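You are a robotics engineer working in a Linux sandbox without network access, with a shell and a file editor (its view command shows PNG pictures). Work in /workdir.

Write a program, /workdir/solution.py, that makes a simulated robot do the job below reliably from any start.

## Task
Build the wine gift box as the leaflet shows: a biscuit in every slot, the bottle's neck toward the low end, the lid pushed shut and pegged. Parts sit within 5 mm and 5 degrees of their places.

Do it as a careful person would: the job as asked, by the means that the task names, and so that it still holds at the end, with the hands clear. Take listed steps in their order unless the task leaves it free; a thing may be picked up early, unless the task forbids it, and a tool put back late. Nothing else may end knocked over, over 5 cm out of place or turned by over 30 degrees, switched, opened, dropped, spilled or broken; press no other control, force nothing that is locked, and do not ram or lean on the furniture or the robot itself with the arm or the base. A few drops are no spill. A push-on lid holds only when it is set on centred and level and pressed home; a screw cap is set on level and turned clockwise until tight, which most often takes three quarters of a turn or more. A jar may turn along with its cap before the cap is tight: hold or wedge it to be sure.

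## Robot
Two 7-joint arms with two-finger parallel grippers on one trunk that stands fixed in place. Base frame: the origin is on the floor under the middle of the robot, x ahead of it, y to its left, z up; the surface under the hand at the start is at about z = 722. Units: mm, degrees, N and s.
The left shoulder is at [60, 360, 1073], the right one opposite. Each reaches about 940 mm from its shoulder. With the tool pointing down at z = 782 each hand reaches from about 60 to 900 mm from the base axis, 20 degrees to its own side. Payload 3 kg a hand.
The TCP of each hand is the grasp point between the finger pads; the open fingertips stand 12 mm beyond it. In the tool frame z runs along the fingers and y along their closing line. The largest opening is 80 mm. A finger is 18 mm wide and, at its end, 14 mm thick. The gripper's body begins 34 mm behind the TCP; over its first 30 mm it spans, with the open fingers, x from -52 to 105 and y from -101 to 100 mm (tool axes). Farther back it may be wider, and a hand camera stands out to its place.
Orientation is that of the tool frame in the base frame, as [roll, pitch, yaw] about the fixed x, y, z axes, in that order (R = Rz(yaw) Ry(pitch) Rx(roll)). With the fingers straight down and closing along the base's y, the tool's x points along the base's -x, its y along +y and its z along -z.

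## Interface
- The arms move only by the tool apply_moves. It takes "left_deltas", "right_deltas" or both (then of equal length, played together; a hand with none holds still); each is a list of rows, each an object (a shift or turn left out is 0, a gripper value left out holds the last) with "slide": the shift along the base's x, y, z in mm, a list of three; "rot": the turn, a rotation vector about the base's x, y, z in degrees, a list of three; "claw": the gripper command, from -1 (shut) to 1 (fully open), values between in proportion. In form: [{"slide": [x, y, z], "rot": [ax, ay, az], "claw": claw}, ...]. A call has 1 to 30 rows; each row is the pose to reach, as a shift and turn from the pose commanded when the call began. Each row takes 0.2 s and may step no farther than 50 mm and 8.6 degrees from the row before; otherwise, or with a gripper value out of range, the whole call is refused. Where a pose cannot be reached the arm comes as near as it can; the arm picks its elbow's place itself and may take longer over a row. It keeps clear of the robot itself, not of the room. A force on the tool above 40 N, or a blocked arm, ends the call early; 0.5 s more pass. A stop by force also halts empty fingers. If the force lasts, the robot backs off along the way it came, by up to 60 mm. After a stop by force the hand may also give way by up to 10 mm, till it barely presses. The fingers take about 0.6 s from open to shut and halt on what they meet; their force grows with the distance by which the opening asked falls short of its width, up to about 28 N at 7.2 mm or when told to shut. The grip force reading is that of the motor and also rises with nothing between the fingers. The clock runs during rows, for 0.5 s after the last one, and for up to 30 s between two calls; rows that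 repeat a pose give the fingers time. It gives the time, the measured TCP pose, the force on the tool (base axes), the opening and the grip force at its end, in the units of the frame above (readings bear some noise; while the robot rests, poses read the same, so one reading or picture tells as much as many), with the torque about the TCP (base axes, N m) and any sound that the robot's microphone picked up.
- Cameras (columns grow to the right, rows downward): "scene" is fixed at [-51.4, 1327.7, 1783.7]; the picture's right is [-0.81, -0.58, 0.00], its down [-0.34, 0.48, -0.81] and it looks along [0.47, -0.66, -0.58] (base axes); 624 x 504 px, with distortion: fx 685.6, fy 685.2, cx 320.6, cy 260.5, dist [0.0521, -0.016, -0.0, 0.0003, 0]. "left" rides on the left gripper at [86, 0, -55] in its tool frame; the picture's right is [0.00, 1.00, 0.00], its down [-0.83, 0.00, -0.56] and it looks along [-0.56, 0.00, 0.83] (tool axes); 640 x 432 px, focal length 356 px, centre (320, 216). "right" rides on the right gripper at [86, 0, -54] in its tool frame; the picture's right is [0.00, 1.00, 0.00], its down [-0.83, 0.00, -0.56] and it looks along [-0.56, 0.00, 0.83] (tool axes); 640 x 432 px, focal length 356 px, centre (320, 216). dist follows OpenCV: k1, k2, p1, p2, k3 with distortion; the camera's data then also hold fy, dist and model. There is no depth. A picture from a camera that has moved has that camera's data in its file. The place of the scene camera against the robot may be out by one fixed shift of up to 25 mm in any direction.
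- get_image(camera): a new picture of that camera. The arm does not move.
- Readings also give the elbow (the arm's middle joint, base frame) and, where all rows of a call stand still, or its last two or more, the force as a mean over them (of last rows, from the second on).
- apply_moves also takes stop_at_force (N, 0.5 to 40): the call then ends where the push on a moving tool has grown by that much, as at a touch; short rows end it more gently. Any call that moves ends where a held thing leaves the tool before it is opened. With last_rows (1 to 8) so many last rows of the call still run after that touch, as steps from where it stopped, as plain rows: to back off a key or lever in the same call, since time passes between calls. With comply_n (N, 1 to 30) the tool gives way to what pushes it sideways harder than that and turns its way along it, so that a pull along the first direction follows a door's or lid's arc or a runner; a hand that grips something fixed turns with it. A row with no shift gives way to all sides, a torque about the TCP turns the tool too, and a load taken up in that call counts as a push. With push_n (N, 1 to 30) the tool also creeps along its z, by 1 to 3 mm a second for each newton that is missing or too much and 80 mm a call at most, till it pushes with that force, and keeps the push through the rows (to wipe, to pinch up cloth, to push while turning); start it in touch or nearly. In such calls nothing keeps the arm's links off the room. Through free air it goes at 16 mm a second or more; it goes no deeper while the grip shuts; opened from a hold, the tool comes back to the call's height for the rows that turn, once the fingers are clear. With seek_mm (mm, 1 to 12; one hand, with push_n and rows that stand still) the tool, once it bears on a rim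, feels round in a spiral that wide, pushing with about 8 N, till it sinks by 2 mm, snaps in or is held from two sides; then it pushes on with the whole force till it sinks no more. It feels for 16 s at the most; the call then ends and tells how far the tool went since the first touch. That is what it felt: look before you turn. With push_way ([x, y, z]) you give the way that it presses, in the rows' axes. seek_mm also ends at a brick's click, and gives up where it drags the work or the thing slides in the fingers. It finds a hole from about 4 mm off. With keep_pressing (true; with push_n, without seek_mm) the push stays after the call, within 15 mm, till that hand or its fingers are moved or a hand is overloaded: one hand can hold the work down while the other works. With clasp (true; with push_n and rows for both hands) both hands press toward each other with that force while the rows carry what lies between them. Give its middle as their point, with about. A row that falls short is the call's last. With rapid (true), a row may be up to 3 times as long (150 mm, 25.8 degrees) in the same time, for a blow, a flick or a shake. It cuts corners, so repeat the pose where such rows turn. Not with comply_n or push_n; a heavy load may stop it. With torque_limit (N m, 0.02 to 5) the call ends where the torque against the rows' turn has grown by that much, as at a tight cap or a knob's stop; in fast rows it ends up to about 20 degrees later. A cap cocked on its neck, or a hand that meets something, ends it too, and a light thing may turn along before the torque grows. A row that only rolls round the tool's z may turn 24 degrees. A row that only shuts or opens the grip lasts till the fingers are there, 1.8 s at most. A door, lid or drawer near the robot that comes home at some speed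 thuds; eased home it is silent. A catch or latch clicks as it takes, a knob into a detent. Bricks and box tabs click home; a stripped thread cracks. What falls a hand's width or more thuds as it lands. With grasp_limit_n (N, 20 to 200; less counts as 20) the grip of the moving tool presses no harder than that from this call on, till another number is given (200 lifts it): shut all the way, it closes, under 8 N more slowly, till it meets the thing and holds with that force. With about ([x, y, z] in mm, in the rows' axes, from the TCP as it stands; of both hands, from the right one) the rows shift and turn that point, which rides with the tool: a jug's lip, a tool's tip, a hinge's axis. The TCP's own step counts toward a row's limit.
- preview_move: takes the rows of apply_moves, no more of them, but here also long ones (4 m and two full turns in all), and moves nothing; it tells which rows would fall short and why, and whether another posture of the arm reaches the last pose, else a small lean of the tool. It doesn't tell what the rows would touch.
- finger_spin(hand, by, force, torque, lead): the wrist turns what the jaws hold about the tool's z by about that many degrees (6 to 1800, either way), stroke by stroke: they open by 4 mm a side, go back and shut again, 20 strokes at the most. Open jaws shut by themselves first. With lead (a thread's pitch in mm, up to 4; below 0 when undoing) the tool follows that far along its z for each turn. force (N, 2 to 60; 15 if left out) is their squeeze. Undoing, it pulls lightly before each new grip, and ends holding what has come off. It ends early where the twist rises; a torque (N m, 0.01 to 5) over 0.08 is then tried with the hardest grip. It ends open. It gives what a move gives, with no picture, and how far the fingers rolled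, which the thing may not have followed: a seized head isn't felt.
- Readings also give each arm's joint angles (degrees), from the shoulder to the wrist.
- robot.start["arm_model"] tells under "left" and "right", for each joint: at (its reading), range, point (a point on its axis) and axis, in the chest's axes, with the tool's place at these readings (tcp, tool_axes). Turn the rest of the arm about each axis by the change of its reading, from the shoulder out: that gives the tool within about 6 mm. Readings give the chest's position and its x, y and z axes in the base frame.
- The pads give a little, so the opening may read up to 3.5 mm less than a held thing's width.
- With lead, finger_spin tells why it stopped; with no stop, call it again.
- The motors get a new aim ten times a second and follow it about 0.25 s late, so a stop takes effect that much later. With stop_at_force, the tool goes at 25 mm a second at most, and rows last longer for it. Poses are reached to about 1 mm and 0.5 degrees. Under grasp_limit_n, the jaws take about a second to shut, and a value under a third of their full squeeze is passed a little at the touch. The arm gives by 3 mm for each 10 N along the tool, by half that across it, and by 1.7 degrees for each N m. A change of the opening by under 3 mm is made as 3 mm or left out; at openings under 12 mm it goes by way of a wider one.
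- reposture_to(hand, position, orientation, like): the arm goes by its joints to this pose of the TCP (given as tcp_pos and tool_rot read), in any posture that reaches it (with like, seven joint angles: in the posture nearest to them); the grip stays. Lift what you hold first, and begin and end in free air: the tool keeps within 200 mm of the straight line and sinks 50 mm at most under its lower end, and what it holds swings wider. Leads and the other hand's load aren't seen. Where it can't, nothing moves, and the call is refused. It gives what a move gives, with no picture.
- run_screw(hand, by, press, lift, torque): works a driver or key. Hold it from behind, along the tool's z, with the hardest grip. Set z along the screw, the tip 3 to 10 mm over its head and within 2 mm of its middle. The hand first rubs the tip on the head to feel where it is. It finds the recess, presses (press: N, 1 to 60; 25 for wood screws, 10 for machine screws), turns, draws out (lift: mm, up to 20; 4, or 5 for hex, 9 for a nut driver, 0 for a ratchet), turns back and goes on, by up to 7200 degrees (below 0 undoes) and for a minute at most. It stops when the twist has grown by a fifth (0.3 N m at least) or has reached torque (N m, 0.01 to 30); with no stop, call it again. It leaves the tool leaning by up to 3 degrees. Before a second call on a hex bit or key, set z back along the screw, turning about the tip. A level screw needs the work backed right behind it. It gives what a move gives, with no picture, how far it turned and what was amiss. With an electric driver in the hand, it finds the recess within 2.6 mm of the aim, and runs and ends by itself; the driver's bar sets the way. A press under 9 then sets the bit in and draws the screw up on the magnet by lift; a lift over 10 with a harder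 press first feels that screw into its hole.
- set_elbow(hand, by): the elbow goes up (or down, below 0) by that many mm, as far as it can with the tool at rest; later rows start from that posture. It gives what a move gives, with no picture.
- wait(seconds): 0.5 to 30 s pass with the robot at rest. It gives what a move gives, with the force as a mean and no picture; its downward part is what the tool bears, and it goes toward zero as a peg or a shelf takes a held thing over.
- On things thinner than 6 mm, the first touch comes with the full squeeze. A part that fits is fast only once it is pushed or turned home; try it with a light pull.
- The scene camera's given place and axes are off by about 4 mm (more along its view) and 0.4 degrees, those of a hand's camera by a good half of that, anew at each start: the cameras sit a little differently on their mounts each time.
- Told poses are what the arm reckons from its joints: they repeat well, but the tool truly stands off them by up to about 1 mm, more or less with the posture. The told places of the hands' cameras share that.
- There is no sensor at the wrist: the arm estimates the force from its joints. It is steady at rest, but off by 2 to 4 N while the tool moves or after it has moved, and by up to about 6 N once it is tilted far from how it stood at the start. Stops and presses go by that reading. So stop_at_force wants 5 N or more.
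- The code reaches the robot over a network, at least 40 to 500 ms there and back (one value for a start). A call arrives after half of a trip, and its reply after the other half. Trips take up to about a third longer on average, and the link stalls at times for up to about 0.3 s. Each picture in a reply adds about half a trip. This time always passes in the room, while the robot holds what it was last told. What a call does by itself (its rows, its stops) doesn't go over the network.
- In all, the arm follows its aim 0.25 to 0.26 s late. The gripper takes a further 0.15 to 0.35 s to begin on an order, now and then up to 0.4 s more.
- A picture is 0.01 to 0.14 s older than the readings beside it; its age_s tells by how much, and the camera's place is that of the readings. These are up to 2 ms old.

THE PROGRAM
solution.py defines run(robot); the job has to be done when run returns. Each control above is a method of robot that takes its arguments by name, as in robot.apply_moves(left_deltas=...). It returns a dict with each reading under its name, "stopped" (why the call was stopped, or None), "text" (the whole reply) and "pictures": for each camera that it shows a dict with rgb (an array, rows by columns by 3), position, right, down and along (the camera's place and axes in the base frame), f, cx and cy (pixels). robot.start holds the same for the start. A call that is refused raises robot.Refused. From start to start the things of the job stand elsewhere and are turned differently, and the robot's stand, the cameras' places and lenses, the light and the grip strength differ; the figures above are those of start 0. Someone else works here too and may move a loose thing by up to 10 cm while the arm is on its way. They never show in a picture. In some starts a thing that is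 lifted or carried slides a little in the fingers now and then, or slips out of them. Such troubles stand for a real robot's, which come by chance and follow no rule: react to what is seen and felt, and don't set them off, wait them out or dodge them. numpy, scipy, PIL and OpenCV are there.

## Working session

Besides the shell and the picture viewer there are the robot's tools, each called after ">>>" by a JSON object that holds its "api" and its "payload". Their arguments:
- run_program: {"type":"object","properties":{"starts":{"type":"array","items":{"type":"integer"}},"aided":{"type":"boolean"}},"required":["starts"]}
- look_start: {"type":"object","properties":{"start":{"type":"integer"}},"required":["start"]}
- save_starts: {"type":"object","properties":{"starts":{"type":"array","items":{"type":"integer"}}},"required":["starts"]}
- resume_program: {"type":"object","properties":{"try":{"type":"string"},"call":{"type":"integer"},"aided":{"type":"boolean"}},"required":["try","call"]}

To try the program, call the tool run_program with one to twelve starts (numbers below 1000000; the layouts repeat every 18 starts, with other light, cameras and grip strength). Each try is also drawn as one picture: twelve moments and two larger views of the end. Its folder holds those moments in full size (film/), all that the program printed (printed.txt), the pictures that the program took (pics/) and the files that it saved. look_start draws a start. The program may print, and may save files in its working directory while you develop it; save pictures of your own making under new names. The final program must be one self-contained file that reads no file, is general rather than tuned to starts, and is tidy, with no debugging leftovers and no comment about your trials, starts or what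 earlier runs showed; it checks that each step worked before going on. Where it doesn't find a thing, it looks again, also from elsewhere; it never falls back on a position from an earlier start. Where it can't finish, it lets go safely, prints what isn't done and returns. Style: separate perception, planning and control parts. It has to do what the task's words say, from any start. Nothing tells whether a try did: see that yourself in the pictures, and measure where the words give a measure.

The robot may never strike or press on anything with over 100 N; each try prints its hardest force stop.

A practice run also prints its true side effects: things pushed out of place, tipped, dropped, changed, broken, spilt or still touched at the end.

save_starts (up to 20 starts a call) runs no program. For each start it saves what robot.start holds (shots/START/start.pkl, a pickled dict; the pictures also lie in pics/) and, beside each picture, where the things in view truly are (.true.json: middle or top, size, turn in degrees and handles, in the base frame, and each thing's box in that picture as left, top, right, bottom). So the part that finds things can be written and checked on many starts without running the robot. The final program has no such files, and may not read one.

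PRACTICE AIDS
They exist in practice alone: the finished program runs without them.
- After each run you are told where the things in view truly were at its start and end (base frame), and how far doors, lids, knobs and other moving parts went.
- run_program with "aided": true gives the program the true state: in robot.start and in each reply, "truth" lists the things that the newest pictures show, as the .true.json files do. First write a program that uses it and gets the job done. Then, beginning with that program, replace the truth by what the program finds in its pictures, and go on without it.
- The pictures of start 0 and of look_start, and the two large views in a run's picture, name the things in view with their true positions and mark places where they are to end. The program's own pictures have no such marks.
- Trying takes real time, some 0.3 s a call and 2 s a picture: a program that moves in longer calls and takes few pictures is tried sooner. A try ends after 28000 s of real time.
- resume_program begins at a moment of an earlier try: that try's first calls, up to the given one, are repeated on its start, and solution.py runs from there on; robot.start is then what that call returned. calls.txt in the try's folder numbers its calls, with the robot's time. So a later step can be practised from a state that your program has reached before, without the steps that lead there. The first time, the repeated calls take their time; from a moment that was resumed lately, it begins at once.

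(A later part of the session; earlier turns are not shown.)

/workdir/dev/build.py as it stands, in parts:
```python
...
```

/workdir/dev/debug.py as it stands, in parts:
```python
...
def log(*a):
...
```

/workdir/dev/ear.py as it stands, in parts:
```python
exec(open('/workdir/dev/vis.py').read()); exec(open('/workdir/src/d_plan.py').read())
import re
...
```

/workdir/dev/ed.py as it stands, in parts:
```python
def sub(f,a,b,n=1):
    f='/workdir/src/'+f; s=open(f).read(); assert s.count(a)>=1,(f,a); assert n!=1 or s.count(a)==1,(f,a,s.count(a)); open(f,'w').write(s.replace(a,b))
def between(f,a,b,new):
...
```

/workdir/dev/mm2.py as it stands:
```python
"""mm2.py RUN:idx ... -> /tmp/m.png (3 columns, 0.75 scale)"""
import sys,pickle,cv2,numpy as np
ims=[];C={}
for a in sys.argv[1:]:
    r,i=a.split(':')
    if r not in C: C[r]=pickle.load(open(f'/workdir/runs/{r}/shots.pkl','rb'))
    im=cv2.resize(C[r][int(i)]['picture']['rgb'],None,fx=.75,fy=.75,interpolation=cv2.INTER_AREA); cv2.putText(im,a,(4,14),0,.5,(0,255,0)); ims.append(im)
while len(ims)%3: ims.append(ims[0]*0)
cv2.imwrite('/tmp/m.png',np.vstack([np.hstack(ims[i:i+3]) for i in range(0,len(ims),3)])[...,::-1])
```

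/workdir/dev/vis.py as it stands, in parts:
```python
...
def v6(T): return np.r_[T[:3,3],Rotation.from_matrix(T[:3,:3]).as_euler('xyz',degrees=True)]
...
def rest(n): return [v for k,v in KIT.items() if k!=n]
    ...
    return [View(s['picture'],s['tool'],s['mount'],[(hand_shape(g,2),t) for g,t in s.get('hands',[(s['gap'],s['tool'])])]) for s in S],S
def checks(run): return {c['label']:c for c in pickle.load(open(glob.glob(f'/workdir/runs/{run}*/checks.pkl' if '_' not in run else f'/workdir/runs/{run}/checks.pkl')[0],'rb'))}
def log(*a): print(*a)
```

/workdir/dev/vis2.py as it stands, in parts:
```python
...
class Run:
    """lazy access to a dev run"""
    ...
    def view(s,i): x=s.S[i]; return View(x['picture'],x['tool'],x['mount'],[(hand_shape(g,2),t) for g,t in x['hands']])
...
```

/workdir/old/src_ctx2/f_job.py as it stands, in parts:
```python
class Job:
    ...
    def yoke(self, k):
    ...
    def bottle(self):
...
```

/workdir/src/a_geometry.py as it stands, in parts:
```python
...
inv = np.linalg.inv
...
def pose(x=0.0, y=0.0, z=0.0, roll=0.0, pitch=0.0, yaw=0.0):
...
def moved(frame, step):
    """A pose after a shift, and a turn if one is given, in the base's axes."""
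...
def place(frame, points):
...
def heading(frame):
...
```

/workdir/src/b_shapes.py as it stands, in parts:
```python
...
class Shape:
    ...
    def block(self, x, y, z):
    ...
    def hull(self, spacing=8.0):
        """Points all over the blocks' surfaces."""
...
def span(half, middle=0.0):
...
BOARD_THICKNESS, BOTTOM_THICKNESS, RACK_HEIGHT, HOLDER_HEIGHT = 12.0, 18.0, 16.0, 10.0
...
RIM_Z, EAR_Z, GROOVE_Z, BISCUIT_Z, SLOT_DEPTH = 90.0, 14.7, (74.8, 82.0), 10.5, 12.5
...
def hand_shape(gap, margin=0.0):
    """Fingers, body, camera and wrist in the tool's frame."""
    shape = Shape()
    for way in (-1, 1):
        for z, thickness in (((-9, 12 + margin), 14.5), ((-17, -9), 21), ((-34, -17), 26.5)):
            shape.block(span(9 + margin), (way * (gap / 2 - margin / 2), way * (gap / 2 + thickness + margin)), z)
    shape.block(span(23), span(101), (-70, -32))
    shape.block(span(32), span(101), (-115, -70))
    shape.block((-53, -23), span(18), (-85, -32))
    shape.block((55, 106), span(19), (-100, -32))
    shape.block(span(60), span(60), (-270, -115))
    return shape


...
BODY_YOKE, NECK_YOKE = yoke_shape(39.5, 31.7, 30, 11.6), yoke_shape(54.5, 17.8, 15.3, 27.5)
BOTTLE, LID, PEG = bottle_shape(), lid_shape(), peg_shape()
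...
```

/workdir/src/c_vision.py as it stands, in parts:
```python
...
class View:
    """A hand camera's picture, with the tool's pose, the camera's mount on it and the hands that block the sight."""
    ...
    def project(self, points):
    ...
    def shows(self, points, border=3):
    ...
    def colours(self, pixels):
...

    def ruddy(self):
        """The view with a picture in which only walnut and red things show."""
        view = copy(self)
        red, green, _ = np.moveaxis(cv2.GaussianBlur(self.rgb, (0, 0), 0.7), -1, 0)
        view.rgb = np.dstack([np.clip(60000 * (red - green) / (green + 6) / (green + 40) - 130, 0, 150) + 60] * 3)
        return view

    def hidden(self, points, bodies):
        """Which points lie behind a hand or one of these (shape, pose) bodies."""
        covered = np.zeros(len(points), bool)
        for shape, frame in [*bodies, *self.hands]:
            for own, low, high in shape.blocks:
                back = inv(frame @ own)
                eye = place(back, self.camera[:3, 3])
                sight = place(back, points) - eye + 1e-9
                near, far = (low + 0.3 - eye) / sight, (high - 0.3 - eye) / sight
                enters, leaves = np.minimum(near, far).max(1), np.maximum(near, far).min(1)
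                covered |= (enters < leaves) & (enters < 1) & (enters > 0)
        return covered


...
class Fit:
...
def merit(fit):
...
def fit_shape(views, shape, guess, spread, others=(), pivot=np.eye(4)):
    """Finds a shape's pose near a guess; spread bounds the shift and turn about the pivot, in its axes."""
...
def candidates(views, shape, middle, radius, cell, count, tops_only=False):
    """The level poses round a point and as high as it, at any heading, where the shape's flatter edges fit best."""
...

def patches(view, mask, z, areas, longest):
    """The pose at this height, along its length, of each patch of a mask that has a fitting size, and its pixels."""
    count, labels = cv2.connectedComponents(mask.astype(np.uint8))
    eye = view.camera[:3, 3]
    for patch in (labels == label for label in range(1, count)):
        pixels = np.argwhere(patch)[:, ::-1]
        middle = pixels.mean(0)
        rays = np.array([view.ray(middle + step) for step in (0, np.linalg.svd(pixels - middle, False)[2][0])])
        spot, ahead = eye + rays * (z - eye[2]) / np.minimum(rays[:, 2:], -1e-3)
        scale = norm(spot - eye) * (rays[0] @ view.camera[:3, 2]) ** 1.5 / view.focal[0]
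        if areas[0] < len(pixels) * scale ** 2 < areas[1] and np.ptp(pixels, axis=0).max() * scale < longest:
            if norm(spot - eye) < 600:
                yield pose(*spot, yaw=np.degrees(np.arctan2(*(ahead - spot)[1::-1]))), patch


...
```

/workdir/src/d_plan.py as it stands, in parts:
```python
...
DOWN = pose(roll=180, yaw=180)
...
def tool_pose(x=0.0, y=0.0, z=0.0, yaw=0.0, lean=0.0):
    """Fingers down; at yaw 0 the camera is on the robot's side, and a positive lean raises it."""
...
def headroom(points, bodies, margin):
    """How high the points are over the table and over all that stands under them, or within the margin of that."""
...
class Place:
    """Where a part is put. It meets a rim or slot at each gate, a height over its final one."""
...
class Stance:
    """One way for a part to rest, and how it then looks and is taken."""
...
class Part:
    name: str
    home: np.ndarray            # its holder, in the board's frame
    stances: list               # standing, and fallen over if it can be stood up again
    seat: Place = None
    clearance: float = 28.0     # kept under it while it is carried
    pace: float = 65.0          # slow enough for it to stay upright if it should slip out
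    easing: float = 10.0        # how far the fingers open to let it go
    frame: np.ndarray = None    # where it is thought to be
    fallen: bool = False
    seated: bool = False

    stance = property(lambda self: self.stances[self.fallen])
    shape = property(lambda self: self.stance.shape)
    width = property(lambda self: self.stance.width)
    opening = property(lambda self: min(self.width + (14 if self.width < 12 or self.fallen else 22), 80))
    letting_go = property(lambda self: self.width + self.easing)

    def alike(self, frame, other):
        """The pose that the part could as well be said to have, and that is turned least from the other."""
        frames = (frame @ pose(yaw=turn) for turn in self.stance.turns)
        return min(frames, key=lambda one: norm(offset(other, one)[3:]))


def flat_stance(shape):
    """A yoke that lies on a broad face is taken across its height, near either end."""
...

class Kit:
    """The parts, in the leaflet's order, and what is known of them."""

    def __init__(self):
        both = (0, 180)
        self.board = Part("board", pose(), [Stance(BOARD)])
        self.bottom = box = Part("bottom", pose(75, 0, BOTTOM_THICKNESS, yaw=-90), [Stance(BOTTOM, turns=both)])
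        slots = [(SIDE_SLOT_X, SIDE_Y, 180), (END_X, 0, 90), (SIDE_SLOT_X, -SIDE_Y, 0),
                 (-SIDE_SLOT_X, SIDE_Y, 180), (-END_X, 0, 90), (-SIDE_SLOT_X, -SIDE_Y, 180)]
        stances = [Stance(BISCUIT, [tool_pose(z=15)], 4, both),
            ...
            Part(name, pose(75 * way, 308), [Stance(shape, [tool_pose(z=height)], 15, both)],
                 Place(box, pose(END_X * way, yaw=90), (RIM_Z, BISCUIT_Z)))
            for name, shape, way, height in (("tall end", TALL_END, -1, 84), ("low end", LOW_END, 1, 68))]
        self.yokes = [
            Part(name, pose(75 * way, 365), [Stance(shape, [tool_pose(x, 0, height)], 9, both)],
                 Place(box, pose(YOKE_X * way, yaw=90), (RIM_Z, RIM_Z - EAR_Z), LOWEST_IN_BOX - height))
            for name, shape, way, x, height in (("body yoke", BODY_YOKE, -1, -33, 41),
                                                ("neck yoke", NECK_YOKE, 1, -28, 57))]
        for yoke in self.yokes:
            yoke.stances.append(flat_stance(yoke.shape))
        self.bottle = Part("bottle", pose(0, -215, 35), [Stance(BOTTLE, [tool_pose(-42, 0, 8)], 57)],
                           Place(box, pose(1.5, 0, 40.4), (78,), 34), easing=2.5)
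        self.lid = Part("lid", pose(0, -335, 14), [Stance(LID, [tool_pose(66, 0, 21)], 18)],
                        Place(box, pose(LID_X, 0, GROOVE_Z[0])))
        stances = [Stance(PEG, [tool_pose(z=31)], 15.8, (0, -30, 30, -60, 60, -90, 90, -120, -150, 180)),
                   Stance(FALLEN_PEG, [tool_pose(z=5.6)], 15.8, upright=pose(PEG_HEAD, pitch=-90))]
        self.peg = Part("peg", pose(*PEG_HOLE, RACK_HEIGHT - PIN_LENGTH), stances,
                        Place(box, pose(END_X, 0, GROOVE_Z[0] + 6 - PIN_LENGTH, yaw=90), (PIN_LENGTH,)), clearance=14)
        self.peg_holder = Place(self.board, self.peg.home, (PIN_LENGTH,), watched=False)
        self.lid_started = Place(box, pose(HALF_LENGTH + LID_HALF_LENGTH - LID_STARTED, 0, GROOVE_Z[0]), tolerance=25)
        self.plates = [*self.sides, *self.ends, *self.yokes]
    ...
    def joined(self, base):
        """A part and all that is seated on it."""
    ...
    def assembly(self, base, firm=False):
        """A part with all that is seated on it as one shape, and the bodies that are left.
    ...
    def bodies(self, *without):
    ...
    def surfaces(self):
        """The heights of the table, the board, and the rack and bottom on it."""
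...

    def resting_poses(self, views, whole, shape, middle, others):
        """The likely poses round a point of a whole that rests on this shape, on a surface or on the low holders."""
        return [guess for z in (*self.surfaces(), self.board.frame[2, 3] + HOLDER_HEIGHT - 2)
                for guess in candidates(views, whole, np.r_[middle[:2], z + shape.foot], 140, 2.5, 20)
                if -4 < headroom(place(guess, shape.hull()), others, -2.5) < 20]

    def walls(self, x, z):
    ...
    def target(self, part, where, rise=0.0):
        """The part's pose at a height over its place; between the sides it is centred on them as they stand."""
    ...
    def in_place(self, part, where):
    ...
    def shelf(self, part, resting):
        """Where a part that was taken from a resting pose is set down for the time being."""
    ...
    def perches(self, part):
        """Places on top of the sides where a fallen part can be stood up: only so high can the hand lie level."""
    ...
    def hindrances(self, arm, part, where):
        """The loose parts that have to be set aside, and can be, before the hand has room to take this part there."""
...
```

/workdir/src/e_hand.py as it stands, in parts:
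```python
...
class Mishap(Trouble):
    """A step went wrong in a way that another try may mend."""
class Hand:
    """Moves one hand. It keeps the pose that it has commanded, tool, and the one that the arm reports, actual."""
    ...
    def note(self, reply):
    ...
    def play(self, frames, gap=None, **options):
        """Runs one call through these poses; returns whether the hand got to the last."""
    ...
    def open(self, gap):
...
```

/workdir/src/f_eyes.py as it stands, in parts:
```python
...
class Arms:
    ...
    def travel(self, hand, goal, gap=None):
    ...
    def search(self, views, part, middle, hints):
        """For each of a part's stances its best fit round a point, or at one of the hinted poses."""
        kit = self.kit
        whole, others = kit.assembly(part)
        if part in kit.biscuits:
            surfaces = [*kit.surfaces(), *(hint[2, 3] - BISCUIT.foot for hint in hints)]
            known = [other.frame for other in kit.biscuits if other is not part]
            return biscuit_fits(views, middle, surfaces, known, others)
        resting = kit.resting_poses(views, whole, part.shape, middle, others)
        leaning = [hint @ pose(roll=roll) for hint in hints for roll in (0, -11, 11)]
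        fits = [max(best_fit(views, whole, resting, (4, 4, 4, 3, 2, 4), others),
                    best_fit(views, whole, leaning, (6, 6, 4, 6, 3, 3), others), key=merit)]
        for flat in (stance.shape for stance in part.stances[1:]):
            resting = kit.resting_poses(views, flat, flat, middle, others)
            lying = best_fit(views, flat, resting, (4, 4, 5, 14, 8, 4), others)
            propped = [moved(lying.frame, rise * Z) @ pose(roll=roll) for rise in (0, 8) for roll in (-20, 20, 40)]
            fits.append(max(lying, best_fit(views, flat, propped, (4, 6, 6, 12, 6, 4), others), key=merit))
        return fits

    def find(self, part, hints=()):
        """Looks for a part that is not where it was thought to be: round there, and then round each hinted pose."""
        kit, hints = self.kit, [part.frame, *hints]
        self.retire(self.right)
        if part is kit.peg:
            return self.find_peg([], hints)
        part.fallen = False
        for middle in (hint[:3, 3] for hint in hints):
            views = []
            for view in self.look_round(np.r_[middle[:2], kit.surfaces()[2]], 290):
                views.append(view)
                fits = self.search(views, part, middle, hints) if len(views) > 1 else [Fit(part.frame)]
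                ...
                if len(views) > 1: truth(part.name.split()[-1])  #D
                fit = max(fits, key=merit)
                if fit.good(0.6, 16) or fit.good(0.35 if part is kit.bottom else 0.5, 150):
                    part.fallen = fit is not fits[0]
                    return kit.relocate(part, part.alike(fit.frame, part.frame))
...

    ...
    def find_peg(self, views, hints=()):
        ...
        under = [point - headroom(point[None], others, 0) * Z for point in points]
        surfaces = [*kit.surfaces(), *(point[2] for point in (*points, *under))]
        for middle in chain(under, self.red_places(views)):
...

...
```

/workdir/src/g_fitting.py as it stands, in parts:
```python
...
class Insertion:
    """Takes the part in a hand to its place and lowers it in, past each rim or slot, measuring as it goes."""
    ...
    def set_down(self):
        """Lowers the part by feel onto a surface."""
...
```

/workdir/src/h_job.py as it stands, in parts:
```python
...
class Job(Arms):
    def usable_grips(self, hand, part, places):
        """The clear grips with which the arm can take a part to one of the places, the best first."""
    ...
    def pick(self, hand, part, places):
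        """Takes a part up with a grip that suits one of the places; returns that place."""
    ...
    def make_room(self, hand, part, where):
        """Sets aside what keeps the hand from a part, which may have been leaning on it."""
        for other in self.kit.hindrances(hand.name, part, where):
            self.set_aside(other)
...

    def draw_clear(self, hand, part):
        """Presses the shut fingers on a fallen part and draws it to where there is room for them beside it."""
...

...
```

```bash
cd /workdir; cat dev/ed.py; cp -r src old/src_ctx13_start; cat > /tmp/e1.py <<'E'
import re
def sub(f,a,b,n=1):
    p='/workdir/src/'+f; s=open(p).read(); assert s.count(a)==n,(f,a,s.count(a)); open(p,'w').write(s.replace(a,b))
s=open('/workdir/src/c_vision.py').read()
i=s.index('    def ruddy(self):'); j=s.index('    def hidden(self')
open('/workdir/src/c_vision.py','w').write(s[:i]+s[j:])
sub('c_vision.py','''def patches(view, mask''','''def looks_walnut(views, shape, frame, others):
    """Whether the pictures are mostly reddish brown where they would show this posed shape."""
    points = place(frame, np.concatenate([np.linspace(low, high, 7)[2:-2] for _, low, high in shape.blocks]))
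    seen = [view.colours(view.project(points))[view.shows(points) & ~view.hidden(points, others)] for view in views]
    red, green, _ = np.concatenate(seen).T
    return np.sum(red > 1.2 * green) > len(red) / 2


def patches(view, mask''')
# stances
sub('d_plan.py','''    frame: np.ndarray = None    # where it is thought to be
    fallen: bool = False
    seated: bool = False

    stance = property(lambda self: self.stances[self.fallen])
''','''    makeshift: Stance = None    # for taking it from where its usual grip has no room
    frame: np.ndarray = None    # where it is thought to be
    stance: Stance = None
    seated: bool = False

    def __post_init__(self):
        self.stance = self.stance or self.stances[0]

    fallen = property(lambda self: self.stance.upright is not None)
''')
sub('d_plan.py','''class Kit:
''','''def horn_stance(shape, width):
    """A standing yoke is taken across one horn, with the hand turned a quarter from the usual."""
    half_length, _, height = shape.hull().max(0)
    grips = [tool_pose(width / 2 - half_length, 0, height, yaw) for yaw in (90, -90)]
    return Stance(shape, grips, width, (0, 180), leeway=(-3 * Z,))


class Kit:
''')
sub('d_plan.py','''        for yoke in self.yokes:
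            yoke.stances.append(flat_stance(yoke.shape))
        self.bottle = Part("bottle", pose(0, -215, 35), [Stance(BOTTLE, [tool_pose(-42, 0, 8)], 57)],
                           Place(box, pose(1.5, 0, 40.4), (78,), 34), easing=2.5)
''','''        for yoke, horn_width in zip(self.yokes, (23, 33.5)):
            yoke.stances.append(flat_stance(yoke.shape))
            yoke.makeshift = horn_stance(yoke.shape, horn_width)
        stances = [Stance(BOTTLE, [tool_pose(-42, 0, 8)], 57, leeway=np.outer((-10, 10, -20, 20), X))]
        self.bottle = Part("bottle", pose(0, -215, 35), stances, Place(box, pose(1.5, 0, 40.4), (78,), 34), easing=2.5)
''')
sub('d_plan.py','''    def resting_poses(self, views, whole, shape, middle, others):
        """The likely poses round a point of a whole that rests on this shape, on a surface or on the low holders."""
        return [guess for z in (*self.surfaces(), self.board.frame[2, 3] + HOLDER_HEIGHT - 2)
                for guess in candidates(views, whole, np.r_[middle[:2], z + shape.foot], 140, 2.5, 20)
                if -4 < headroom(place(guess, shape.hull()), others, -2.5) < 20]
''','''    def ledges(self, part):
        """The heights at which a yoke or the peg may come to rest on the box."""
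        heights = (RIM_Z, GROOVE_Z[0] + 6) if part is self.peg else (RIM_Z, RIM_Z - EAR_Z) * (part in self.yokes)
        return [self.bottom.frame[2, 3] + height for height in heights if self.sides[0].seated]

    def resting_poses(self, views, part, whole, middle):
        """The likely poses round a point of a part, with the whole that it carries, on a surface, holder or ledge."""
        others = self.assembly(part)[1]
        levels = (*self.surfaces(), self.board.frame[2, 3] + HOLDER_HEIGHT - 2, *self.ledges(part))
        return [guess for z in levels
                for guess in candidates(views, whole, np.r_[middle[:2], z + part.shape.foot], 140, 2.5, 20)
                if -4 < headroom(place(guess, part.shape.hull()), others, -2.5) < 20
                and (part not in self.yokes or looks_walnut(views, part.shape, guess, others))]
''')
E
grep -n "fallen\b" src/*.py | grep -v '"""' | cut -c1-170
```

```text
def sub(f,a,b,n=1):
    f='/workdir/src/'+f; s=open(f).read(); assert s.count(a)>=1,(f,a); assert n!=1 or s.count(a)==1,(f,a,s.count(a)); open(f,'w').write(s.replace(a,b))
def between(f,a,b,new):
    f='/workdir/src/'+f; s=open(f).read(); assert s.count(a)==1,(f,a,s.count(a)); i=s.index(a); j=s.index(b,i) if b else len(s); open(f,'w').write(s[:i]+new+s[j:])
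src/d_plan.py:103:    upright: np.ndarray = None  # of a fallen part, the frame that it has when it stands
src/d_plan.py:111:    stances: list               # standing, and fallen over if it can be stood up again
src/d_plan.py:117:    fallen: bool = False
src/d_plan.py:120:    stance = property(lambda self: self.stances[self.fallen])
src/d_plan.py:123:    opening = property(lambda self: min(self.width + (14 if self.width < 12 or self.fallen else 22), 80))
src/d_plan.py:291:        slacks, flips = (0,) if part.fallen else (0, 3), (0, 180) if len(turns) == 1 else (0,)
src/d_plan.py:294:            grip = leaned(square @ pose(yaw=flip), lean, 10 if part.fallen else 5) @ pose(*shift)
src/d_plan.py:303:        places = self.perches(part) if part.fallen else [where]
src/d_plan.py:309:            frames = [frame] if part.fallen else [frame, self.target(part, where, where.release)]
src/f_eyes.py:163:        part.fallen = False
src/f_eyes.py:173:                    part.fallen = fit is not fits[0]
src/f_eyes.py:202:                peg.frame, peg.fallen = fit.frame, fit is lying
src/g_fitting.py:55:        if self.part.fallen:
src/h_job.py:33:        if there and part.fallen:
src/h_job.py:61:        if part.fallen:
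src/h_job.py:62:            raise Mishap(f"the {part.name} has fallen over again")
src/h_job.py:84:                if part.fallen:
src/h_job.py:102:        if part.fallen and not any(self.usable_grips(hand, part, self.kit.perches(part))):
```

```bash
cd /workdir; python3 - <<'E'
s=open('/tmp/e1.py').read()
i=s.index("sub('d_plan.py','''    def resting_poses")
s=s[:i]
s+='''
sub('d_plan.py',"""    def resting_poses(self, views, whole, shape, middle, others):
        \\"\\"\\"The likely poses round a point of a whole that rests on this shape, on a surface or on the low holders.\\"\\"\\"
        return [guess for z in (*self.surfaces(), self.board.frame[2, 3] + HOLDER_HEIGHT - 2)
""","""    def ledges(self, part):
        \\"\\"\\"The heights on the box at which the peg, or a yoke with its foot or its ears, may come to rest.\\"\\"\\"
        heights = (RIM_Z, GROOVE_Z[0] + 6) if part is self.peg else (RIM_Z, RIM_Z - EAR_Z) if part in self.yokes else ()
        return [self.bottom.frame[2, 3] + height for height in heights if self.sides[0].seated]

    def resting_poses(self, views, part, whole, shape, middle):
        \\"\\"\\"The likely poses round a point of a part that looks like the whole and rests on this shape.\\"\\"\\"
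        others = self.bodies(*self.joined(part))
        return [guess for z in (*self.surfaces(), self.board.frame[2, 3] + HOLDER_HEIGHT - 2, *self.ledges(part))
""")
'''
exec(s)
exec(open('/workdir/dev/ed.py').read())
between('f_eyes.py','''        resting = kit.resting_poses(views, whole, part.shape, middle, others)
''','    def find(self','''
        def best(shape, guesses, spread):
            fits = [fit_shape(views, shape, guess, spread, others) for guess in guesses]
            likely = [fit for fit in fits if part not in kit.yokes or looks_walnut(views, shape, fit.frame, others)]
            return max(likely, key=merit, default=Fit(part.frame))

        resting = kit.resting_poses(views, part, whole, part.shape, middle)
        leaning = [hint @ pose(roll=roll) for hint in hints for roll in (0, -11, 11)]
        fits = [max(best(whole, resting, (4, 4, 4, 3, 2, 4)), best(whole, leaning, (6, 6, 4, 6, 3, 3)), key=merit)]
        for flat in (stance.shape for stance in part.stances[1:]):
            lying = best(flat, kit.resting_poses(views, part, flat, flat, middle), (4, 4, 5, 14, 8, 4))
            propped = [moved(lying.frame, rise * Z) @ pose(roll=roll) for rise in (0, 8) for roll in (-20, 20, 40)]
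            fits.append(max(lying, best(flat, propped, (4, 6, 6, 12, 6, 4)), key=merit))
        return fits

''')
sub('f_eyes.py','        part.fallen = False\n','        part.stance = part.stances[0]\n')
sub('f_eyes.py','''                fit = max(fits, key=merit)
''','''                fit, stance = max(zip(fits, part.stances), key=lambda pair: merit(pair[0]))
''')
sub('f_eyes.py','part.fallen = fit is not fits[0]','part.stance = stance')
sub('f_eyes.py','peg.frame, peg.fallen = fit.frame, fit is lying','peg.frame, peg.stance = fit.frame, peg.stances[fit is lying]')
sub('f_eyes.py','surfaces = [*kit.surfaces(), *(point[2] for point in (*points, *under))]','surfaces = [*kit.surfaces(), *kit.ledges(peg), *(point[2] for point in (*points, *under))]')
sub('h_job.py','''        if part.fallen and not any(self.usable_grips(hand, part, self.kit.perches(part))):
            self.draw_clear(hand, part)
''','''        if part.fallen and not any(self.usable_grips(hand, part, kit.perches(part))):
            self.draw_clear(hand, part)
        if part in kit.plates and not (part.fallen or kit.in_place(part, where)):
            if not any(self.usable_grips(hand, part, [where])):
                self.lift_clear(hand, part)

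    def lift_clear(self, hand, part):
        """Sets a part aside with whichever grip there is room for."""
        shelves = [self.kit.shelf(part, part.frame)]
        if part.makeshift and not any(self.usable_grips(hand, part, shelves)):
            part.stance = part.makeshift
        Insertion(self, hand, self.pick(hand, part, shelves)).set_down()
        self.find(part)
''')
sub('h_job.py','''        """Sets aside what keeps the hand from a part, which may have been leaning on it."""
        for other in self.kit.hindrances(hand.name, part, where):''','''        """Sets aside what keeps the hand from a part, or else moves the part itself to where the hand has room."""
        kit = self.kit
        for other in kit.hindrances(hand.name, part, where):''')
E
cat > /tmp/t6.py <<'E'
exec(open('/workdir/dev/vis2.py').read())
R=Run('051_start46'); k=R.kit(97)
for part,fr in ((k.yokes[0],pose(740,355,735,yaw=-1)),(k.yokes[0],pose(722,370,735,yaw=-4)),(k.yokes[0],pose(760,345,735,yaw=3)),(k.yokes[1],pose(790,358,735,yaw=2)),(k.yokes[1],pose(790,345,735,yaw=2)),(k.yokes[1],pose(795,400,735,yaw=12)),(k.yokes[1],pose(778,200,827.3,yaw=0))):
    old=part.frame; part.frame=fr; part.stance=part.stances[0]; sh=[k.shelf(part,fr)]
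    d=next(k.grips('left',part,[part.seat]),None); a=next(k.grips('left',part,sh),None); part.stance=part.makeshift; b=next(k.grips('left',part,sh),None); part.stance=part.stances[0]
    print(part.name,v6(fr)[[0,1,5]],*[None if g is None else v6(g[1]@g[2]@DOWN).round(0) for g in (d,a,b)]); part.frame=old
R=Run('051_start50'); k=R.kit(len(R.S)-1); print(v6(k.bottle.frame))
for g in islice(k.grips('left',k.bottle,[k.bottle.seat]),4): print(v6(g[1]@g[2]@DOWN).round(0), v6(g[2]@DOWN).round(0))
E
python3 /tmp/t6.py
```

```text
body yoke [740. 355.  -1.] None [700. 356. 783.  -0. -33.  -1.] [778. 356. 776.   0.  12.  89.]
body yoke [722. 370.  -4.] [689. 372. 776.   0.   0.  -4.] [689. 372. 776.   0.   0.  -4.] [684. 373. 774.   0.   0.  86.]
body yoke [760. 345.   3.] None None None
neck yoke [790. 358.   2.] None None [758. 358. 791.   0.  12.  92.]
neck yoke [790. 345.   2.] None None [822. 350. 795.   0.  25.  92.]
neck yoke [795. 400.  12.] None None [827. 407. 790.   0.   0. -78.]
neck yoke [778. 200.   0.] [750. 200. 884.   0.   0.  -0.] [750. 200. 884.   0.   0.  -0.] [746. 200. 882.   0.   0.  90.]
[732.02  17.27 773.04   0.05  -4.33 -13.48]
```

```bash
cd /workdir; cat > /tmp/t7.py <<'E'
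exec(open('/workdir/dev/vis2.py').read())
_hs=hand_shape
def filled(gap,margin=0.0):
    s=_hs(gap,margin); s.block((23,55),span(19),(-100,-32)); return s
for run in ('038_start91','038_start83','051_start53'):
    C=pickle.load(open(f'/workdir/runs/{run}/checks.pkl','rb'))
    for c,n in zip(C,C[1:]):
        k=Kit()
        for p in k.parts:
            f,p.seated=c['state']['parts'][p.name]; p.frame=None if f is None else np.array(f)
        name=n['label'].replace('_',' ').replace('start ','')
        P=[p for p in k.order if p.name==name]
        if not P: continue
        p=P[0]; arm='right' if p is k.lid else 'left'; where=k.lid_started if p is k.lid else p.seat
        res=[]
        for hs in (_hs,filled):
            hand_shape=hs; res.append([v6(g[1]@g[2]@DOWN).round(0).tolist() for g in islice(k.grips(arm,p,[where]),3)])
        hand_shape=_hs
        if res[0]!=res[1]: print(run,name,res)
    print(run,'done')
E
python3 /tmp/t7.py | cut -c1-400; python3 - <<'E'
import cv2
im=cv2.imread('/workdir/start0/pics/000_scene.png'); print(im.shape)
E
```

```text
038_start91 done
038_start83 done
051_start53 done
(504, 624, 3)
```

```bash
cd /workdir; python3 - <<'E'
exec(open('/workdir/dev/ed.py').read())
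sub('b_shapes.py','shape.block((55, 106), span(19), (-100, -32))','shape.block((23, 106), span(19), (-100, -32))')
between('h_job.py','''        if part in kit.plates and not (part.fallen or kit.in_place(part, where)):''','    def draw_clear','''        if not (part.fallen or part in kit.biscuits or kit.in_place(part, where)):
            if not any(self.usable_grips(hand, part, [where])):
                self.lift_clear(hand, part)

    def lift_clear(self, hand, part):
        """Takes a part to a free place with whichever grip there is room for."""
        kit = self.kit
        shelves = [kit.shelf(part, part.frame if part in kit.plates else kit.board.frame @ part.home)]
        if part.makeshift and not any(self.usable_grips(hand, part, shelves)):
            part.stance = part.makeshift
        Insertion(self, hand, self.pick(hand, part, shelves)).set_down()
        self.find(part)

''')
E
cat >> /tmp/t6.py <<'E'
for g in islice(k.grips('left',k.bottle,[k.shelf(k.bottle,k.board.frame@k.bottle.home)]),4): print('home',v6(g[1]@g[2]@DOWN).round(0), v6(g[2]@DOWN).round(0))
E
python3 /tmp/t6.py; python3 dev/mm2.py 051_start50:$(python3 -c "
import pickle;print(len(pickle.load(open('/workdir/runs/051_start50/shots.pkl','rb')))-1)") 051_start50:$(python3 -c "
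import pickle;print(len(pickle.load(open('/workdir/runs/051_start50/shots.pkl','rb')))-2)") 051_start49:$(python3 -c "
import pickle;print(len(pickle.load(open('/workdir/runs/051_start49/shots.pkl','rb')))-1)")
```

```text
body yoke [740. 355.  -1.] None [700. 356. 783.  -0. -33.  -1.] [702. 360. 777.   0.  42.  89.]
body yoke [722. 370.  -4.] [689. 372. 776.   0.   0.  -4.] [689. 372. 776.   0.   0.  -4.] [684. 373. 774.   0.   0.  86.]
body yoke [760. 345.   3.] None None None
neck yoke [790. 358.   2.] None None [822. 363. 792.   0. -33. -88.]
neck yoke [790. 345.   2.] None None [822. 352. 795.   0. -33. -88.]
neck yoke [795. 400.  12.] None None [827. 407. 790.   0.   0. -78.]
neck yoke [778. 200.   0.] [750. 200. 884.   0.   0.  -0.] [750. 200. 884.   0.   0.  -0.] [746. 200. 882.   0.   0.  90.]
[732.02  17.27 773.04   0.05  -4.33 -13.48]
home [679.  30. 775.   0. -29. -14.] [-54.   0.   6.  -0. -25.  -0.]
home [679.  30. 774.   0. -37. -14.] [-54.   0.   6.  -0. -33.  -0.]
home [679.  30. 775.   0. -29. -14.] [-54.   0.   6.  -0. -25.  -0.]
home [679.  30. 774.   0. -37. -14.] [-54.   0.   6.  -0. -33.  -0.]
```

View /tmp/m.png

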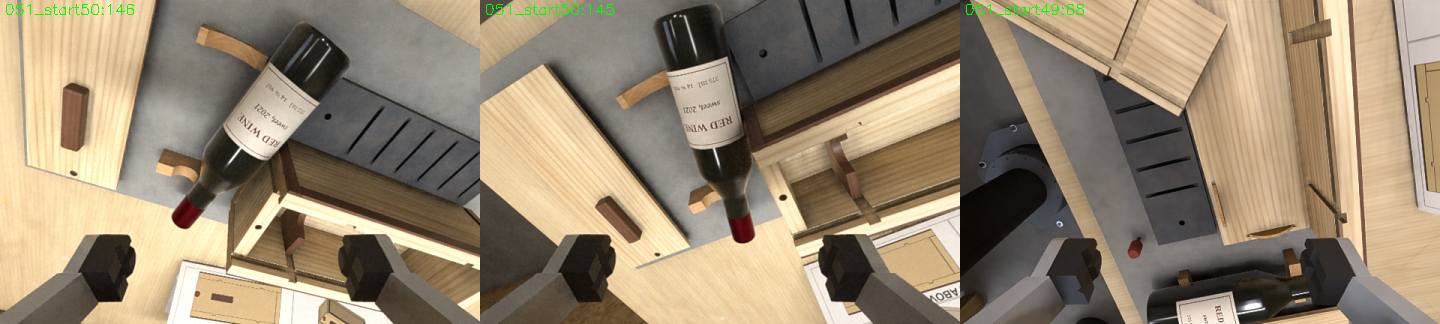

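```bash
cd /workdir; cat > dev/x_at.py <<'E'
# drops at places: _AT = {name: [(axis, sign, threshold), ...]}, one for each grasp that is headed for the seat
_play = Hand.play
_put_pick = Job.pick
def _pick(job, hand, part, places):
    hand.trap = None
    r = _put_pick(job, hand, part, places)
    if places[0] is part.seat and _AT.get(part.name): hand.trap = _AT[part.name].pop(0)
    return r
Job.pick = _pick
def _dplay(h, frames, gap=None, **o):
    p = h.load
    if p and getattr(h, 'trap', None) and not o:
        ax, sg, th = h.trap
        hit = [k for k, f in enumerate(frames) if sg * ((f @ h.hold)[ax, 3] - th) > 0]
        if hit:
            k = hit[0]; h.trap = None
            rows = h.rows(frames[:k + 4]); rows[k]['claw'] = (p.width + 5) / 40 - 1
            h.note(h.robot.apply_moves(**{h.name + '_deltas': rows})); h.tool = h.actual
            log('   DROP', p.name, v6(p.frame))
            return _play(h, [h.tool], 0.0)
    return _play(h, frames, gap, **o)
Hand.play = _dplay
E
(cat dev/x_at.py; echo "_AT={'body yoke':[(1,-1,385),(1,-1,395)],'neck yoke':[(1,-1,395),(1,-1,410),(1,-1,190)],'bottle':[(1,1,-5)],'peg':[(0,1,700)]}") > /tmp/x_d.py; python3 dev/build.py resume 038_start91 low_end extra /tmp/x_d.py
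```

```text
resume 038_start91 call 318
2173 lines
```

>>> {"api": "resume_program", "payload": {"try": "038_start91", "call": 318, "aided": true}}

```text
start 91: the program ran to its end; ended at 1180 s after 207 calls; force stops 0; side effects: none; picture: runs/052_start91/film.png
truly, at the start (base frame, mm): beech biscuit middle [675.0, 305.0, 749.0], turned 0.0 degrees; beech biscuit middle [675.0, 271.0, 749.0], turned 0.0 degrees; beech biscuit middle [675.0, 237.0, 749.0], turned 0.0 degrees; beech biscuit middle [675.0, 203.0, 749.0], turned 0.0 degrees; beech biscuit middle [675.0, 169.0, 749.0], turned 0.0 degrees; beech biscuit middle [675.0, 135.0, 749.0], turned 0.0 degrees; trimmed box side middle [725.0, 384.0, 779.0], turned 0.0 degrees; trimmed box side middle [725.0, 439.0, 779.0], turned 0.0 degrees; tall box end middle [650.0, 498.0, 779.0], turned 0.0 degrees; low box end middle [800.0, 498.0, 771.0], turned 0.0 degrees; walnut body yoke middle [650.0, 555.0, 754.0], turned 0.0 degrees; walnut neck yoke middle [800.0, 555.0, 761.0], turned 0.0 degrees; small wine bottle middle [725.0, -25.0, 769.0], turned 0.0 degrees; thin pine lid middle [725.0, -145.0, 759.0], turned 0.0 degrees; red lid peg middle [569.0, 295.0, 750.0], turned 144.0 degrees; gift box parts board middle [725.0, 190.0, 743.0], turned -90.0 degrees
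truly, at the end (base frame, mm): trimmed box side middle [724.0, 192.0, 797.0], turned -90.0 degrees; trimmed box side middle [834.0, 190.0, 797.0], turned 90.0 degrees; tall box end middle [779.0, 326.0, 797.0], turned 0.0 degrees; low box end middle [780.0, 55.0, 789.0], turned 0.0 degrees; walnut body yoke middle [779.0, 263.0, 772.0], turned -1.0 degrees; walnut neck yoke middle [792.0, 361.0, 746.0], turned 0.0 degrees; small wine bottle middle [725.0, -25.0, 769.0], turned 0.0 degrees; thin pine lid middle [725.0, -145.0, 759.0], turned 0.0 degrees; red lid peg middle [569.0, 295.0, 750.0], turned 144.0 degrees; gift box parts board middle [725.0, 190.0, 743.0], turned -90.0 degrees
Trying again: the body yoke slipped out of the fingers.
Trying again: the body yoke slipped out of the fingers.
Trying again: there is no way to take the body yoke.
Trying again: the neck yoke slipped out of the fingers.
Trying again: there is no way to take the neck yoke.
Trying again: there is no way to take the neck yoke.
Trying again: there is no way to take the neck yoke.
Trying again: there is no way to take the neck yoke.
Trying again: there is no way to take the neck yoke.
Trying again: there is no way to take the neck yoke.
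Trying again: there is no way to take the neck yoke.
Stopped: the neck yoke could not be put in its place. Not done: neck_yoke, bottle, start_lid, shut_lid, peg, last_check.
real 803 calls 525 pictures 48
```

```bash
cd /workdir; grep -n "DROP\|>>\|find \|grip \|truth\|preview" runs/052_start91/log.txt | cut -c1-200 | head -70
```

```text
2:grip body yoke [616.64 554.91 774.88   0.     0.     0.03] [746.01 261.3  792.96   0.    -0.     0.17]
4:keys ['stopped', 'text', 'taken', 'truth', 'pictures']
8:   truth (650, 555, 754, 0, 0) (800, 555, 761, 0, 0)
14:   DROP body yoke [743.18 345.77 870.05   0.4    0.1   -0.2 ]
16:>> Trying again: the body yoke slipped out of the fingers.
22:   fit find body yoke [779.33 261.76 751.52   1.43   0.13  -0.21] 15/26
23:   fit find body yoke [743.19 345.15 870.42   0.     0.    -0.3 ] 0/0
24:   truth (730, 378, 754, 0, 0) (800, 555, 761, 0, 0)
27:   fit find body yoke [729.04 377.7  734.6    0.07  -0.    -0.26] 124/131
28:   fit find body yoke [796.8  275.28 845.11   0.26  -9.37 100.47] 105/187
29:   truth (730, 378, 754, 0, 0) (800, 555, 761, 0, 0)
30:grip body yoke [694.59 377.8  777.21   0.07 -12.    -0.27] [645.13 669.92 764.49   0.   -12.     0.03]
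35:   truth (730, 378, 754, 0, 0) (800, 555, 761, 0, 0)
50:   fit find body yoke [679.   670.64 721.63   0.4   -0.27  -0.04] 84/88
51:   fit find body yoke [675.9  679.51 726.65 -23.45  -4.71  -0.66] 49/96
52:   truth (679, 670, 742, 0, 0) (800, 555, 761, 0, 0)
53:grip body yoke [645.81 670.38 762.47   0.4   -0.27  -0.04] [746.01 261.3  792.96   0.    -0.     0.17]
58:   truth (679, 670, 742, 0, 0) (800, 555, 761, 0, 0)
65:   DROP body yoke [758.25 348.55 870.52   0.2   -0.37  -0.5 ]
67:>> Trying again: the body yoke slipped out of the fingers.
73:   fit find body yoke [708.97 267.   842.64  -1.96   0.98  83.29] 37/96
74:   fit find body yoke [724.16 416.07 738.1   -0.02  -0.55  22.07] 96/100
75:   truth (725, 416, 738, 23, 90) (800, 555, 761, 0, 0)
76:>> Trying again: there is no way to take the body yoke.
82:   fit find body yoke [722.05 411.44 736.85   8.79  -0.82  21.6 ] 48/96
83:   fit find body yoke [724.22 416.05 738.86  -0.29   0.1   22.54] 105/112
84:   truth (725, 416, 738, 23, 90) (800, 555, 761, 0, 0)
95:   fit find body yoke [725.36 408.08 739.8   -9.17   1.37  22.73] 49/96
96:   fit find body yoke [725.52 425.36 738.9    0.32   0.03  24.74] 104/112
97:   truth (726, 426, 738, 25, 90) (800, 555, 761, 0, 0)
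98:grip body yoke [759.15 440.8  747.98   0.32   0.03  24.74] [ 686.88  321.6   861.57   90.09   -0.28 -179.68]
103:   truth (726, 426, 738, 25, 90) (800, 555, 761, 0, 0)
124:   fit find body yoke [725.94 310.84 842.69  -0.44   0.   178.92] 88/96
125:   fit find body yoke [727.69 304.98 855.9   21.41   5.99 171.4 ] 63/134
126:   truth (727, 311, 862, 179, 0) (800, 555, 761, 0, 0)
127:grip body yoke [758.92 309.9  883.69  -0.44   0.   178.92] [746.01 261.3  792.96   0.    -0.     0.17]
133:   truth (727, 311, 862, 179, 0) (800, 555, 761, 0, 0)
143:   truth (779, 190, 743, -90, 0)
147:   truth (779, 190, 743, -90, 0)
151:   truth (724, 191, 797, -90, 0) (834, 190, 797, 90, 0)
153:   truth (724, 191, 797, -90, 0) (834, 190, 797, 90, 0)
155:   truth (779, 262, 890, 0, 0) (800, 555, 761, 0, 0)
161:   truth (779, 190, 743, -90, 0)
165:   truth (724, 191, 797, -90, 0) (834, 190, 797, 90, 0)
167:   truth (724, 191, 797, -90, 0) (834, 190, 797, 90, 0)
169:   truth (779, 263, 866, -1, 0) (800, 555, 761, 0, 0)
176:   truth (779, 190, 743, -90, 0)
180:   truth (724, 191, 797, -90, 0) (834, 190, 797, 90, 0)
182:   truth (724, 191, 797, -90, 0) (834, 190, 797, 90, 0)
184:   truth (779, 263, 856, -1, 0) (800, 555, 761, 0, 0)
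191:   truth (779, 190, 743, -90, 0)
195:   truth (724, 191, 797, -90, 0) (834, 190, 797, 90, 0)
197:   truth (724, 191, 797, -90, 0) (834, 190, 797, 90, 0)
199:   truth (779, 263, 852, -1, 0) (800, 555, 761, 0, 0)
207:   truth (779, 190, 743, -90, 0)
211:   truth (724, 192, 797, -90, 0) (834, 190, 797, 90, 0)
213:   truth (724, 192, 797, -90, 0) (834, 190, 797, 90, 0)
215:   truth (779, 263, 840, -1, 0) (800, 555, 761, 0, 0)
224:   truth (779, 190, 743, -90, 0)
228:   truth (779, 263, 772, -1, 0) (800, 555, 761, 0, 0)
232:grip neck yoke [771.64 554.98 790.88   0.     0.     0.03] [751.33 118.07 808.77   0.    -0.     0.15]
237:   truth (779, 263, 772, -1, 0) (800, 555, 761, 0, 0)
243:   DROP neck yoke [790.04 350.81 870.14   0.1    0.    -0.4 ]
245:>> Trying again: the neck yoke slipped out of the fingers.
251:   fit find neck yoke [787.19 274.27 824.71   0.72   0.44  92.73] 73/159
252:   fit find neck yoke [792.3  361.84 745.16 -14.3    0.72 179.89] 74/90
253:   truth (779, 263, 772, -1, 0) (792, 361, 746, 0, 107)
254:>> Trying again: there is no way to take the neck yoke.
260:   fit find neck yoke [793.94 274.83 825.84   1.03  -0.2  -81.5 ] 66/172
261:   fit find neck yoke [ 792.02  361.5   745.51  -16.14    0.12 -179.78] 68/92
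```

```bash
cd /workdir; python3 - <<'E'
exec(open('/workdir/dev/ed.py').read())
sub('c_vision.py','''    red, green, _ = np.concatenate(seen).T
    return np.sum(red > 1.2 * green) > len(red) / 2
''','''    red, green, blue = np.concatenate(seen).T
    return np.sum((red > 1.2 * green) & (red - green > 0.5 * (red - blue))) > len(red) / 2
''')
E
cat > /tmp/t8.py <<'E'
exec(open('/workdir/dev/vis2.py').read())
D=pickle.load(open('/tmp/yokeset.pkl','rb'))
res=[]
for o in D:
    k=Kit()
    for p in k.parts: p.frame,p.seated=o['frames'][p.name]
    V=[View(x['picture'],x['tool'],x['mount'],[(hand_shape(g,2),t) for g,t in x['hands']]) for x in o['S']]
    part=[p for p in k.parts if p.name==o['name']][0]; others=k.bodies(part)
    for st,l in zip(part.stances,o['log']):
        fr=pose(*[float(x) for x in l.split('[')[1].split(']')[0].split()]); m,n=map(int,l.split()[-1].split('/'))
        if m/max(n,1)<0.58: continue
        pts=place(fr,np.concatenate([np.linspace(lo,hi,7)[2:-2] for _,lo,hi in st.shape.blocks]))
        r,g,b=np.concatenate([v.colours(v.project(pts))[v.shows(pts)&~v.hidden(pts,others)] for v in V]).T
        res.append((round(m/n,2),round(float(np.mean((r>1.2*g)&(r-g>.5*(r-b)))),2)))
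print(sorted(res,key=lambda r:r[1]))
R=Run.__new__(Run); R.S=pickle.load(open('/workdir/runs/052_start91/shots.pkl','rb'))
k=Kit()
for p in k.parts: p.frame=R.S[3]['frames'][p.name]
print(looks_walnut([R.view(i) for i in (1,2,3)],k.yokes[0].stances[1].shape,pose(796.8,275.28,845.11,0.26,-9.37,100.47),k.bodies(k.yokes[0])),
 looks_walnut([R.view(i) for i in (1,2,3)],BODY_YOKE,pose(729.04,377.7,734.6),k.bodies(k.yokes[0])))
E
python3 /tmp/t8.py
cat > dev/x_lay.py <<'E'
# lets a part go at given poses: _LAY = {name: [pose, ...]}
_ins_run = Insertion.run
def _run_ins(s):
    if s.where is s.part.seat and _LAY.get(s.part.name):
        goal = _LAY[s.part.name].pop(0); h = s.hand
        goal = s.part.alike(goal, s.kit.target(s.part, s.where) if abs(heading(goal)) < 1 else s.part.frame)
        s.arms.travel(h, goal @ inv(h.hold)); p = s.part
        h.open(p.width + 6); log('   DROP', p.name, v6(p.frame)); h.play([h.tool] * 2)
        p.frame = moved(p.frame, 25 * Z)
        raise Mishap('let go')
    return _ins_run(s)
Insertion.run = _run_ins
E
(cat dev/x_lay.py; echo "_LAY={'body yoke':[pose(770,358,772,yaw=2)],'neck yoke':[pose(790,358,756,yaw=2),pose(779,190,850)],'bottle':[pose(730,10,815,yaw=-10)],'peg':[pose(745,100,858),pose(790,150,858)]}") > /tmp/x_d.py; python3 dev/build.py resume 038_start91 low_end extra /tmp/x_d.py
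```

```text
[(0.59, 0.0), (0.66, 0.0), (0.62, 0.0), (0.65, 0.0), (0.63, 0.0), (0.84, 0.0), (0.86, 0.0), (0.62, 0.0), (0.82, 0.0), (0.63, 0.0), (0.62, 0.0), (0.65, 0.0), (0.63, 0.0), (0.59, 0.06), (0.66, 0.11), (0.63, 0.14), (0.81, 0.17), (0.8, 0.2), (0.62, 0.39), (0.98, 0.92), (0.93, 1.0), (0.91, 1.0), (0.95, 1.0), (0.86, 1.0), (0.94, 1.0), (0.89, 1.0), (0.93, 1.0), (0.93, 1.0), (0.98, 1.0), (0.97, 1.0), (0.93, 1.0), (0.96, 1.0), (0.91, 1.0), (0.95, 1.0), (0.62, 1.0), (0.94, 1.0), (0.94, 1.0), (0.91, 1.0), (0.91, 1.0), (0.92, 1.0), (0.94, 1.0), (0.97, 1.0), (0.67, 1.0), (0.9, 1.0), (0.9, 1.0), (0.95, 1.0), (0.95, 1.0), (0.92, 1.0), (0.92, 1.0), (0.94, 1.0), (0.94, 1.0), (0.99, 1.0), (0.96, 1.0), (0.95, 1.0), (0.91, 1.0), (0.97, 1.0), (0.96, 1.0), (0.98, 1.0), (0.97, 1.0), (0.94, 1.0), (0.95, 1.0), (0.96, 1.0), (0.95, 1.0), (0.96, 1.0), (0.92, 1.0), (0.96, 1.0), (0.92, 1.0)]
False True
resume 038_start91 call 318
2163 lines
```

>>> {"api": "resume_program", "payload": {"try": "038_start91", "call": 318, "aided": true}}

```text
start 91: the program ran to its end; ended at 738 s after 71 calls; force stops 0; side effects: none; picture: runs/053_start91/film.png
truly, at the start (base frame, mm): beech biscuit middle [675.0, 305.0, 749.0], turned 0.0 degrees; beech biscuit middle [675.0, 271.0, 749.0], turned 0.0 degrees; beech biscuit middle [675.0, 237.0, 749.0], turned 0.0 degrees; beech biscuit middle [675.0, 203.0, 749.0], turned 0.0 degrees; beech biscuit middle [675.0, 169.0, 749.0], turned 0.0 degrees; beech biscuit middle [675.0, 135.0, 749.0], turned 0.0 degrees; trimmed box side middle [725.0, 384.0, 779.0], turned 0.0 degrees; trimmed box side middle [725.0, 439.0, 779.0], turned 0.0 degrees; tall box end middle [650.0, 498.0, 779.0], turned 0.0 degrees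; low box end middle [800.0, 498.0, 771.0], turned 0.0 degrees; walnut body yoke middle [650.0, 555.0, 754.0], turned 0.0 degrees; walnut neck yoke middle [800.0, 555.0, 761.0], turned 0.0 degrees; small wine bottle middle [725.0, -25.0, 769.0], turned 0.0 degrees; thin pine lid middle [725.0, -145.0, 759.0], turned 0.0 degrees; red lid peg middle [569.0, 295.0, 750.0], turned 144.0 degrees; gift box parts board middle [725.0, 190.0, 743.0], turned -90.0 degrees
truly, at the end (base frame, mm): trimmed box side middle [724.0, 181.0, 797.0], turned -90.0 degrees; trimmed box side middle [834.0, 190.0, 797.0], turned 90.0 degrees; tall box end middle [779.0, 325.0, 797.0], turned 1.0 degrees; low box end middle [780.0, 54.0, 789.0], turned 0.0 degrees; walnut body yoke middle [771.0, 348.0, 753.0], turned 1.0 degrees; walnut neck yoke middle [800.0, 555.0, 761.0], turned 0.0 degrees; small wine bottle middle [725.0, -25.0, 769.0], turned 0.0 degrees; thin pine lid middle [725.0, -145.0, 759.0], turned 0.0 degrees; red lid peg middle [569.0, 295.0, 750.0], turned 144.0 degrees; gift box parts board middle [725.0, 190.0, 743.0], turned -90.0 degrees
Trying again: let go.
Trying again: there is no way to take the body yoke.
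Trying again: there is no way to take the body yoke.
Trying again: there is no way to take the body yoke.
Trying again: there is no way to take the body yoke.
Trying again: there is no way to take the body yoke.
Trying again: there is no way to take the body yoke.
Trying again: there is no way to take the body yoke.
Stopped: the body yoke could not be put in its place. Not done: body_yoke, neck_yoke, bottle, start_lid, shut_lid, peg, last_check.
real 310 calls 389 pictures 17
```

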